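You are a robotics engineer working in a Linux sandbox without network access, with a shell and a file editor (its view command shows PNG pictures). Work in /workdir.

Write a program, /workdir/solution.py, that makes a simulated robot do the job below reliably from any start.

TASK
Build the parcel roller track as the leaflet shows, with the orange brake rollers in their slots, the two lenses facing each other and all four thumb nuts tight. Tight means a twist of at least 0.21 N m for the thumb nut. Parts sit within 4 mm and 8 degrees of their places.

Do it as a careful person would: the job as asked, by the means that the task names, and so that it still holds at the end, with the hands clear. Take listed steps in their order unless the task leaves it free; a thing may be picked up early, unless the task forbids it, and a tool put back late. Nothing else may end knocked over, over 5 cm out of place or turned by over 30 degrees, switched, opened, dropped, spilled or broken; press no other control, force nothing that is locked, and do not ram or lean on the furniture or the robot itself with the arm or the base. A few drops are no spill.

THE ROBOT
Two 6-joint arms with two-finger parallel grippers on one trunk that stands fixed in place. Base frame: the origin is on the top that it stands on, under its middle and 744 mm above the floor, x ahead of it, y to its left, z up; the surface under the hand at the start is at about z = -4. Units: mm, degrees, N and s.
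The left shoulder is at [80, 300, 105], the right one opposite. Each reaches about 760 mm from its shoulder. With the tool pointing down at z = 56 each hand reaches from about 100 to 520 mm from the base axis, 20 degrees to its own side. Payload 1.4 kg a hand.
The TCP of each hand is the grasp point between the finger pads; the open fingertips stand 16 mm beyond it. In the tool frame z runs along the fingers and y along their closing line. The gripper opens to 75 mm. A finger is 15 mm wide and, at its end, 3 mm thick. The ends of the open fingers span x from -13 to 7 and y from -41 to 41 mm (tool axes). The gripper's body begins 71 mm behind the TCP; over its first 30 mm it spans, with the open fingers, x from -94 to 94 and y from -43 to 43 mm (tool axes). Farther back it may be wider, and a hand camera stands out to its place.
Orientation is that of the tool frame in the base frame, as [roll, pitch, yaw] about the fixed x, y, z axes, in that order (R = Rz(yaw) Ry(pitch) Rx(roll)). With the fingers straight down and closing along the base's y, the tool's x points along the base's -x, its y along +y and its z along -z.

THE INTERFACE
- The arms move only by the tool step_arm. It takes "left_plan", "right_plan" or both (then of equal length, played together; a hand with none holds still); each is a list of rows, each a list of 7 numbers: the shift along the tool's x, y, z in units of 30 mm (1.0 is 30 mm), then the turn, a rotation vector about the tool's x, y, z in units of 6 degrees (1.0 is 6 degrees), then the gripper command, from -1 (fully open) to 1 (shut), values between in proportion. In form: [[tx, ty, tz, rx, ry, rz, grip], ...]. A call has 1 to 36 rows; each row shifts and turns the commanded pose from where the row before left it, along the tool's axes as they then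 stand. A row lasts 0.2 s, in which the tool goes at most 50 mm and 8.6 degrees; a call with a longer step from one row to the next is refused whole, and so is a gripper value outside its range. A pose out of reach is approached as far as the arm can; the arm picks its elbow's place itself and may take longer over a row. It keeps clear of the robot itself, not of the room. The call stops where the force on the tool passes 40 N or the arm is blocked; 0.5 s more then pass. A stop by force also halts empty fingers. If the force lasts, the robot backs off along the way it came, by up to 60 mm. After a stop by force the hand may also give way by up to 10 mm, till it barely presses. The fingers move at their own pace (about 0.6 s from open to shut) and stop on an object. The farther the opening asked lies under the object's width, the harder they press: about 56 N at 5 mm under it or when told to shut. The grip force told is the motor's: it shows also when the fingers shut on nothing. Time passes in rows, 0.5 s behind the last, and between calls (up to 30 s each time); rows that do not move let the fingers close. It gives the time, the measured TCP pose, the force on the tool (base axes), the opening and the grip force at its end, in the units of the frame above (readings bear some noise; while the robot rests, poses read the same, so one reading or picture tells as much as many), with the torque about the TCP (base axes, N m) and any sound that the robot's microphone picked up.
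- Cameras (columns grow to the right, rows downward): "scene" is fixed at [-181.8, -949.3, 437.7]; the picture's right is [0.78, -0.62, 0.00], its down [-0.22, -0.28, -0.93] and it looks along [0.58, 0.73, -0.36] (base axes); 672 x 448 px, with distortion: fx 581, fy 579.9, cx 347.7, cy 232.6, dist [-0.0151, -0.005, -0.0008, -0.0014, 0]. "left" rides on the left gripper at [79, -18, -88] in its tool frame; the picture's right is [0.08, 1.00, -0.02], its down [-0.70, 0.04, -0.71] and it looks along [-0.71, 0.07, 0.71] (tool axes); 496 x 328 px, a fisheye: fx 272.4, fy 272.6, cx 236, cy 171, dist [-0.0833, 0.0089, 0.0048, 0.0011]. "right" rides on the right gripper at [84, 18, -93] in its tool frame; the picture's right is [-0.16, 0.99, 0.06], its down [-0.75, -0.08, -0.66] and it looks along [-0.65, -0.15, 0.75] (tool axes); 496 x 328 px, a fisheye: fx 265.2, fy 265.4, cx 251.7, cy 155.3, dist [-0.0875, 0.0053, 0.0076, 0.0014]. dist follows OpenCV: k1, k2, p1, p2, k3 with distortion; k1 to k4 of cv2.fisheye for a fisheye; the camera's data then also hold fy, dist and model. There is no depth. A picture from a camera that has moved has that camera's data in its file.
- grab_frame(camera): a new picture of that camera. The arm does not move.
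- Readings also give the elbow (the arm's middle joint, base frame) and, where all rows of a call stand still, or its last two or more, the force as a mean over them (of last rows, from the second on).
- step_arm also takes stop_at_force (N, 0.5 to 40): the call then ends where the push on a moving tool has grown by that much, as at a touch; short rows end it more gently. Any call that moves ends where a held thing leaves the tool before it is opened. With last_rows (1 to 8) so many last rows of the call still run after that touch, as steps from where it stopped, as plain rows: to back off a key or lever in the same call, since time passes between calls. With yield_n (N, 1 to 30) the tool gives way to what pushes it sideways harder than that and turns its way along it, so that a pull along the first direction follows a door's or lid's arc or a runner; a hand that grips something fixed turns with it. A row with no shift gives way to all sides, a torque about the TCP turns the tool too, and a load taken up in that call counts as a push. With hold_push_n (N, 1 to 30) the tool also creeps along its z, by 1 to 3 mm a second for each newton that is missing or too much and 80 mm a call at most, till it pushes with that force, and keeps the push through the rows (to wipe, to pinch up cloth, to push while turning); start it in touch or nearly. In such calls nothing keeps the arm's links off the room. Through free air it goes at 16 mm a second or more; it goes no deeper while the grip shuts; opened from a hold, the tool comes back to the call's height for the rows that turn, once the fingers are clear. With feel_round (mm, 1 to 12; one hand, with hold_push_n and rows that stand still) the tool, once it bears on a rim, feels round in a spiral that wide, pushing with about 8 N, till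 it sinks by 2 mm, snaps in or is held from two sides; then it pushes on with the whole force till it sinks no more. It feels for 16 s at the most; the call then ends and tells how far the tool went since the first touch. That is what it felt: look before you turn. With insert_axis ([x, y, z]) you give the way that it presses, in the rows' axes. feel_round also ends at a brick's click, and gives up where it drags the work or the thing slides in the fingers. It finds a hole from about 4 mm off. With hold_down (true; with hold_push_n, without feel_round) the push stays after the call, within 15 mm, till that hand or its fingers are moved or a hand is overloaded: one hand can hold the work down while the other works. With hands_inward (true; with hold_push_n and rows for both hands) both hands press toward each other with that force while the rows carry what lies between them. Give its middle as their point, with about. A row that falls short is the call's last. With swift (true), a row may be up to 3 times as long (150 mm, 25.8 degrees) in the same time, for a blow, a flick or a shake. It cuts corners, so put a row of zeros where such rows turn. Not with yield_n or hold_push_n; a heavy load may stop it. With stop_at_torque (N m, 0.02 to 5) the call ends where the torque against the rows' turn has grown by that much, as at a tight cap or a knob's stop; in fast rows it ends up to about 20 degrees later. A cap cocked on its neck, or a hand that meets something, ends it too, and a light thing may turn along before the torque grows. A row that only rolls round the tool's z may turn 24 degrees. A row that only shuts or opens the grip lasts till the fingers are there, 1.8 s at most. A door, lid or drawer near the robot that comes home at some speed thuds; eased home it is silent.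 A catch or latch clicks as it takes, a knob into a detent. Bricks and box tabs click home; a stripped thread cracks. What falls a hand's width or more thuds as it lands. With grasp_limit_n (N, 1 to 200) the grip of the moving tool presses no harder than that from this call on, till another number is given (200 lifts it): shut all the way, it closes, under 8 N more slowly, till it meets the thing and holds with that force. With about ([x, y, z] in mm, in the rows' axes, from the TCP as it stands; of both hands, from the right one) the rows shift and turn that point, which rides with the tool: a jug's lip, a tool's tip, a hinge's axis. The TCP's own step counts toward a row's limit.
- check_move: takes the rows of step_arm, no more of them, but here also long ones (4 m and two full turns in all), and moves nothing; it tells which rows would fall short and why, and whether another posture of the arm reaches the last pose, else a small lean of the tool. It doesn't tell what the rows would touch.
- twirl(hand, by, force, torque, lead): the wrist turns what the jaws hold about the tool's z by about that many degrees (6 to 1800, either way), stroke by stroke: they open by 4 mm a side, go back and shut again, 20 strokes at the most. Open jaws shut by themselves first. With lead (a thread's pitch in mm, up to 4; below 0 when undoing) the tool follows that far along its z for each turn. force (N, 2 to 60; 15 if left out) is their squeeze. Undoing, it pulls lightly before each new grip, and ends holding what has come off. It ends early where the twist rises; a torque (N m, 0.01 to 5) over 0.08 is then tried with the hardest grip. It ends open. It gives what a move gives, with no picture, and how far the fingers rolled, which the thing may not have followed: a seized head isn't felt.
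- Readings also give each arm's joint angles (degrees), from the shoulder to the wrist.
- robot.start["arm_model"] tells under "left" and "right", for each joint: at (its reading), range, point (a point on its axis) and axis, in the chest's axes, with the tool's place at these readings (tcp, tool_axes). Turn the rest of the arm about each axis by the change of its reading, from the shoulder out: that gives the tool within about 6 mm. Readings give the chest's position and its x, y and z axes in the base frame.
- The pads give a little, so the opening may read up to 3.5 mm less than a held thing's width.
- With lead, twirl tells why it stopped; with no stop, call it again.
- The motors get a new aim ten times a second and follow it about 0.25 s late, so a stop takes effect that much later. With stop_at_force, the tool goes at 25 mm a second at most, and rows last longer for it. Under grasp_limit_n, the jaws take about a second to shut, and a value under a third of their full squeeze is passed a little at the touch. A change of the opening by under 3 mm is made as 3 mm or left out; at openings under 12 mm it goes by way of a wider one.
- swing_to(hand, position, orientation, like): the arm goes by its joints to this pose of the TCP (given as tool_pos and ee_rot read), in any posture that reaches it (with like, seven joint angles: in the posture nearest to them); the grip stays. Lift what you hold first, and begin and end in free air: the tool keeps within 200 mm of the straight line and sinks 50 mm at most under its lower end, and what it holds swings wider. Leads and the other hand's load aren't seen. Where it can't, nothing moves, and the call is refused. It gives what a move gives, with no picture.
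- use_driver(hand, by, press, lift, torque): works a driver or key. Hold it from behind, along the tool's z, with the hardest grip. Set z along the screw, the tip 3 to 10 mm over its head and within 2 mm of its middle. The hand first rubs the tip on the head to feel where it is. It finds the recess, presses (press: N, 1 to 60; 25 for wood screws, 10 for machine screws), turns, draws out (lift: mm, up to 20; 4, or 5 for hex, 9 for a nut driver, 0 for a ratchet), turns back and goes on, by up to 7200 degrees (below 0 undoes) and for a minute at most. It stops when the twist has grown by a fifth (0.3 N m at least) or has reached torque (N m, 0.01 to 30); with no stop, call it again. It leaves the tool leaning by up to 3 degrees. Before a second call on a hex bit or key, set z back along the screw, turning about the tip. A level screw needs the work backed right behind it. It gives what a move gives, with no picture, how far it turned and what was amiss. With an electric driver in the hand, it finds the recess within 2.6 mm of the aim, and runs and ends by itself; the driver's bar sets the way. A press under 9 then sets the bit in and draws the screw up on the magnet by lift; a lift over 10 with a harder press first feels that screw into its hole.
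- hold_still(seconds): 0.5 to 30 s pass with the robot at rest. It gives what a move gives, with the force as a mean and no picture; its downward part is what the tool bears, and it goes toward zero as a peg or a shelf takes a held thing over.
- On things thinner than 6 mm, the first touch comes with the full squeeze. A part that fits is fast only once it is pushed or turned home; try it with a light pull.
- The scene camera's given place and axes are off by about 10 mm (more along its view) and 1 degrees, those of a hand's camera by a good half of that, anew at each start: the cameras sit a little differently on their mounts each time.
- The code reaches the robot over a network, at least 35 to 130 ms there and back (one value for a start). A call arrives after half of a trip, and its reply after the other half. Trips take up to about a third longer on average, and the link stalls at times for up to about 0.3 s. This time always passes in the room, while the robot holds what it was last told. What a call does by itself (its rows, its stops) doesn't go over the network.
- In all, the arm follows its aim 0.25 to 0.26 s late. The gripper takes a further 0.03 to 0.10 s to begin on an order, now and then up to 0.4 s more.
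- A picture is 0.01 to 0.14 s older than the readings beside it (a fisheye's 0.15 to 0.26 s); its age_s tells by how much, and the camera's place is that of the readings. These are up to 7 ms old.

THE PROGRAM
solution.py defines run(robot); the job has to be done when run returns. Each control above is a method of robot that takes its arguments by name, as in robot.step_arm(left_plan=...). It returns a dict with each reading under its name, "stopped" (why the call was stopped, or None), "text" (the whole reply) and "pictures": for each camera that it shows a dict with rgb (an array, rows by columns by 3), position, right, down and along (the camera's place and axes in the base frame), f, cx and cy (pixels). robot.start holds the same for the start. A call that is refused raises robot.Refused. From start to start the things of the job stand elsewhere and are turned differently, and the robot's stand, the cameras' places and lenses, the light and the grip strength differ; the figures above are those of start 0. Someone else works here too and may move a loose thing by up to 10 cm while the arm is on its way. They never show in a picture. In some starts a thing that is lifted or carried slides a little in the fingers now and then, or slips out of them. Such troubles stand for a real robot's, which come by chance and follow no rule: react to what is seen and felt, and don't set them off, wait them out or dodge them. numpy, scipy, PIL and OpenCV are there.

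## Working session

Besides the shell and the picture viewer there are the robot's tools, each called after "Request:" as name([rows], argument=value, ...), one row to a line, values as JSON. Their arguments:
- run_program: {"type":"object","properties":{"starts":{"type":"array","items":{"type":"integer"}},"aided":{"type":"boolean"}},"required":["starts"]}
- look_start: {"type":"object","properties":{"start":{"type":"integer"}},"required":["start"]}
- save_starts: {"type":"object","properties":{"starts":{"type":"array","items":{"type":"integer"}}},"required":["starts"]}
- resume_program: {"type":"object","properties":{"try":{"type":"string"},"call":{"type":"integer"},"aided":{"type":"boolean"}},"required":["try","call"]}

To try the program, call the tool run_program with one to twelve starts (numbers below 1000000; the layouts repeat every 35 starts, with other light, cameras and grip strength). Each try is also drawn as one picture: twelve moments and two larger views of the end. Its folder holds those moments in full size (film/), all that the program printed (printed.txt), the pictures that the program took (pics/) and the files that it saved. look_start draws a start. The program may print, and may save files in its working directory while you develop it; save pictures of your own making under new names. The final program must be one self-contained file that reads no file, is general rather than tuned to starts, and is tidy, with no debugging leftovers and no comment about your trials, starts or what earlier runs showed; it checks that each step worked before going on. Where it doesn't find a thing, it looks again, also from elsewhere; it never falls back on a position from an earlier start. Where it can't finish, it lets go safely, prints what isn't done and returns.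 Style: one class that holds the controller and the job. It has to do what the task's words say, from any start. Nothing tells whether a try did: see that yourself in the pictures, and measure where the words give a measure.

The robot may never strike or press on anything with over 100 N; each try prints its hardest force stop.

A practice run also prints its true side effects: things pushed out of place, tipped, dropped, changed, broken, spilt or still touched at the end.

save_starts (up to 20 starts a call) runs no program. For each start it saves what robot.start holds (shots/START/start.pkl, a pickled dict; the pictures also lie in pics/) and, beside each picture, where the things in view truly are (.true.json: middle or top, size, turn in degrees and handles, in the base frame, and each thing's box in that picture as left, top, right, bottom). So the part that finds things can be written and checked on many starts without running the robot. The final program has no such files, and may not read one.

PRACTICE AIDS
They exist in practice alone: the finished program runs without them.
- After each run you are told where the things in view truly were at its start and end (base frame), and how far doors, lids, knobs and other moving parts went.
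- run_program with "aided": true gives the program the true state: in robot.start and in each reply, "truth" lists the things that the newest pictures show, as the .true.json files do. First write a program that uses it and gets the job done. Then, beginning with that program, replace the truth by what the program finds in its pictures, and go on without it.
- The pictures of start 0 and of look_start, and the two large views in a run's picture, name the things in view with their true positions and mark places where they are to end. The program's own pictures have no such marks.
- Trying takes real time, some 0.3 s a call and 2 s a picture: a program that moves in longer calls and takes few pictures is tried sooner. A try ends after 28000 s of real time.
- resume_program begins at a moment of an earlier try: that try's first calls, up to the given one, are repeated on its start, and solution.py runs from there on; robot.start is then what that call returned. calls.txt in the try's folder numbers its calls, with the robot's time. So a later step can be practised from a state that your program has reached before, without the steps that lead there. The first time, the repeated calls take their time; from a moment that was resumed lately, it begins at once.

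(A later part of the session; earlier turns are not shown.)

View /workdir/tmp/a.png

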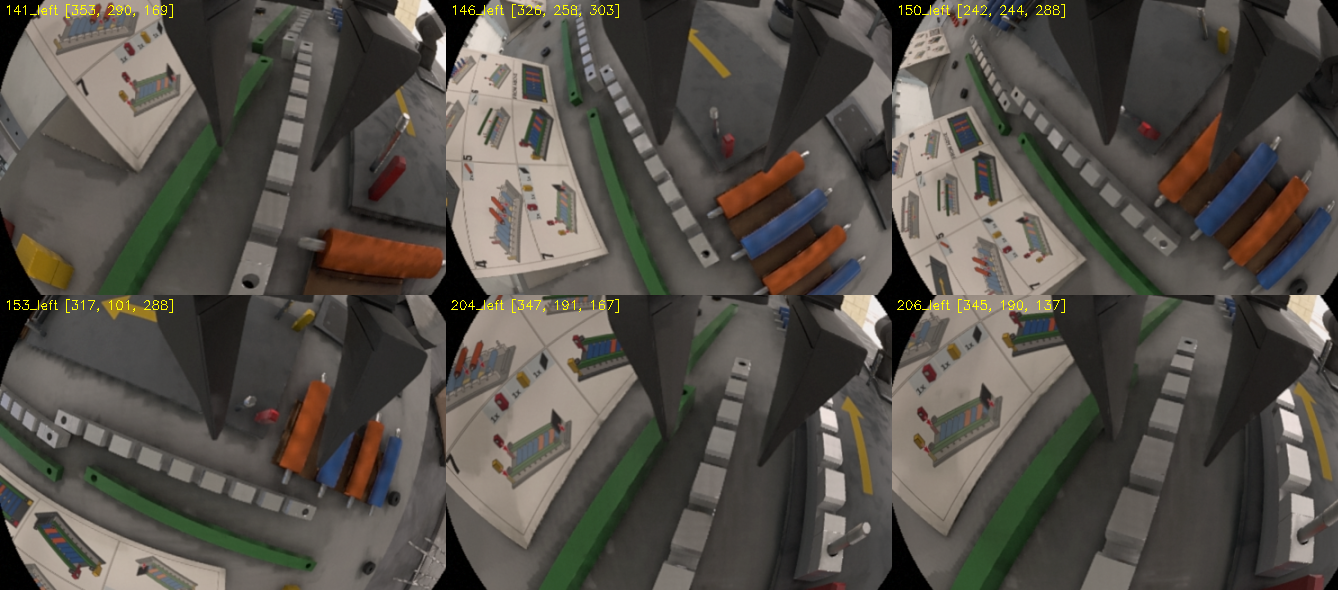

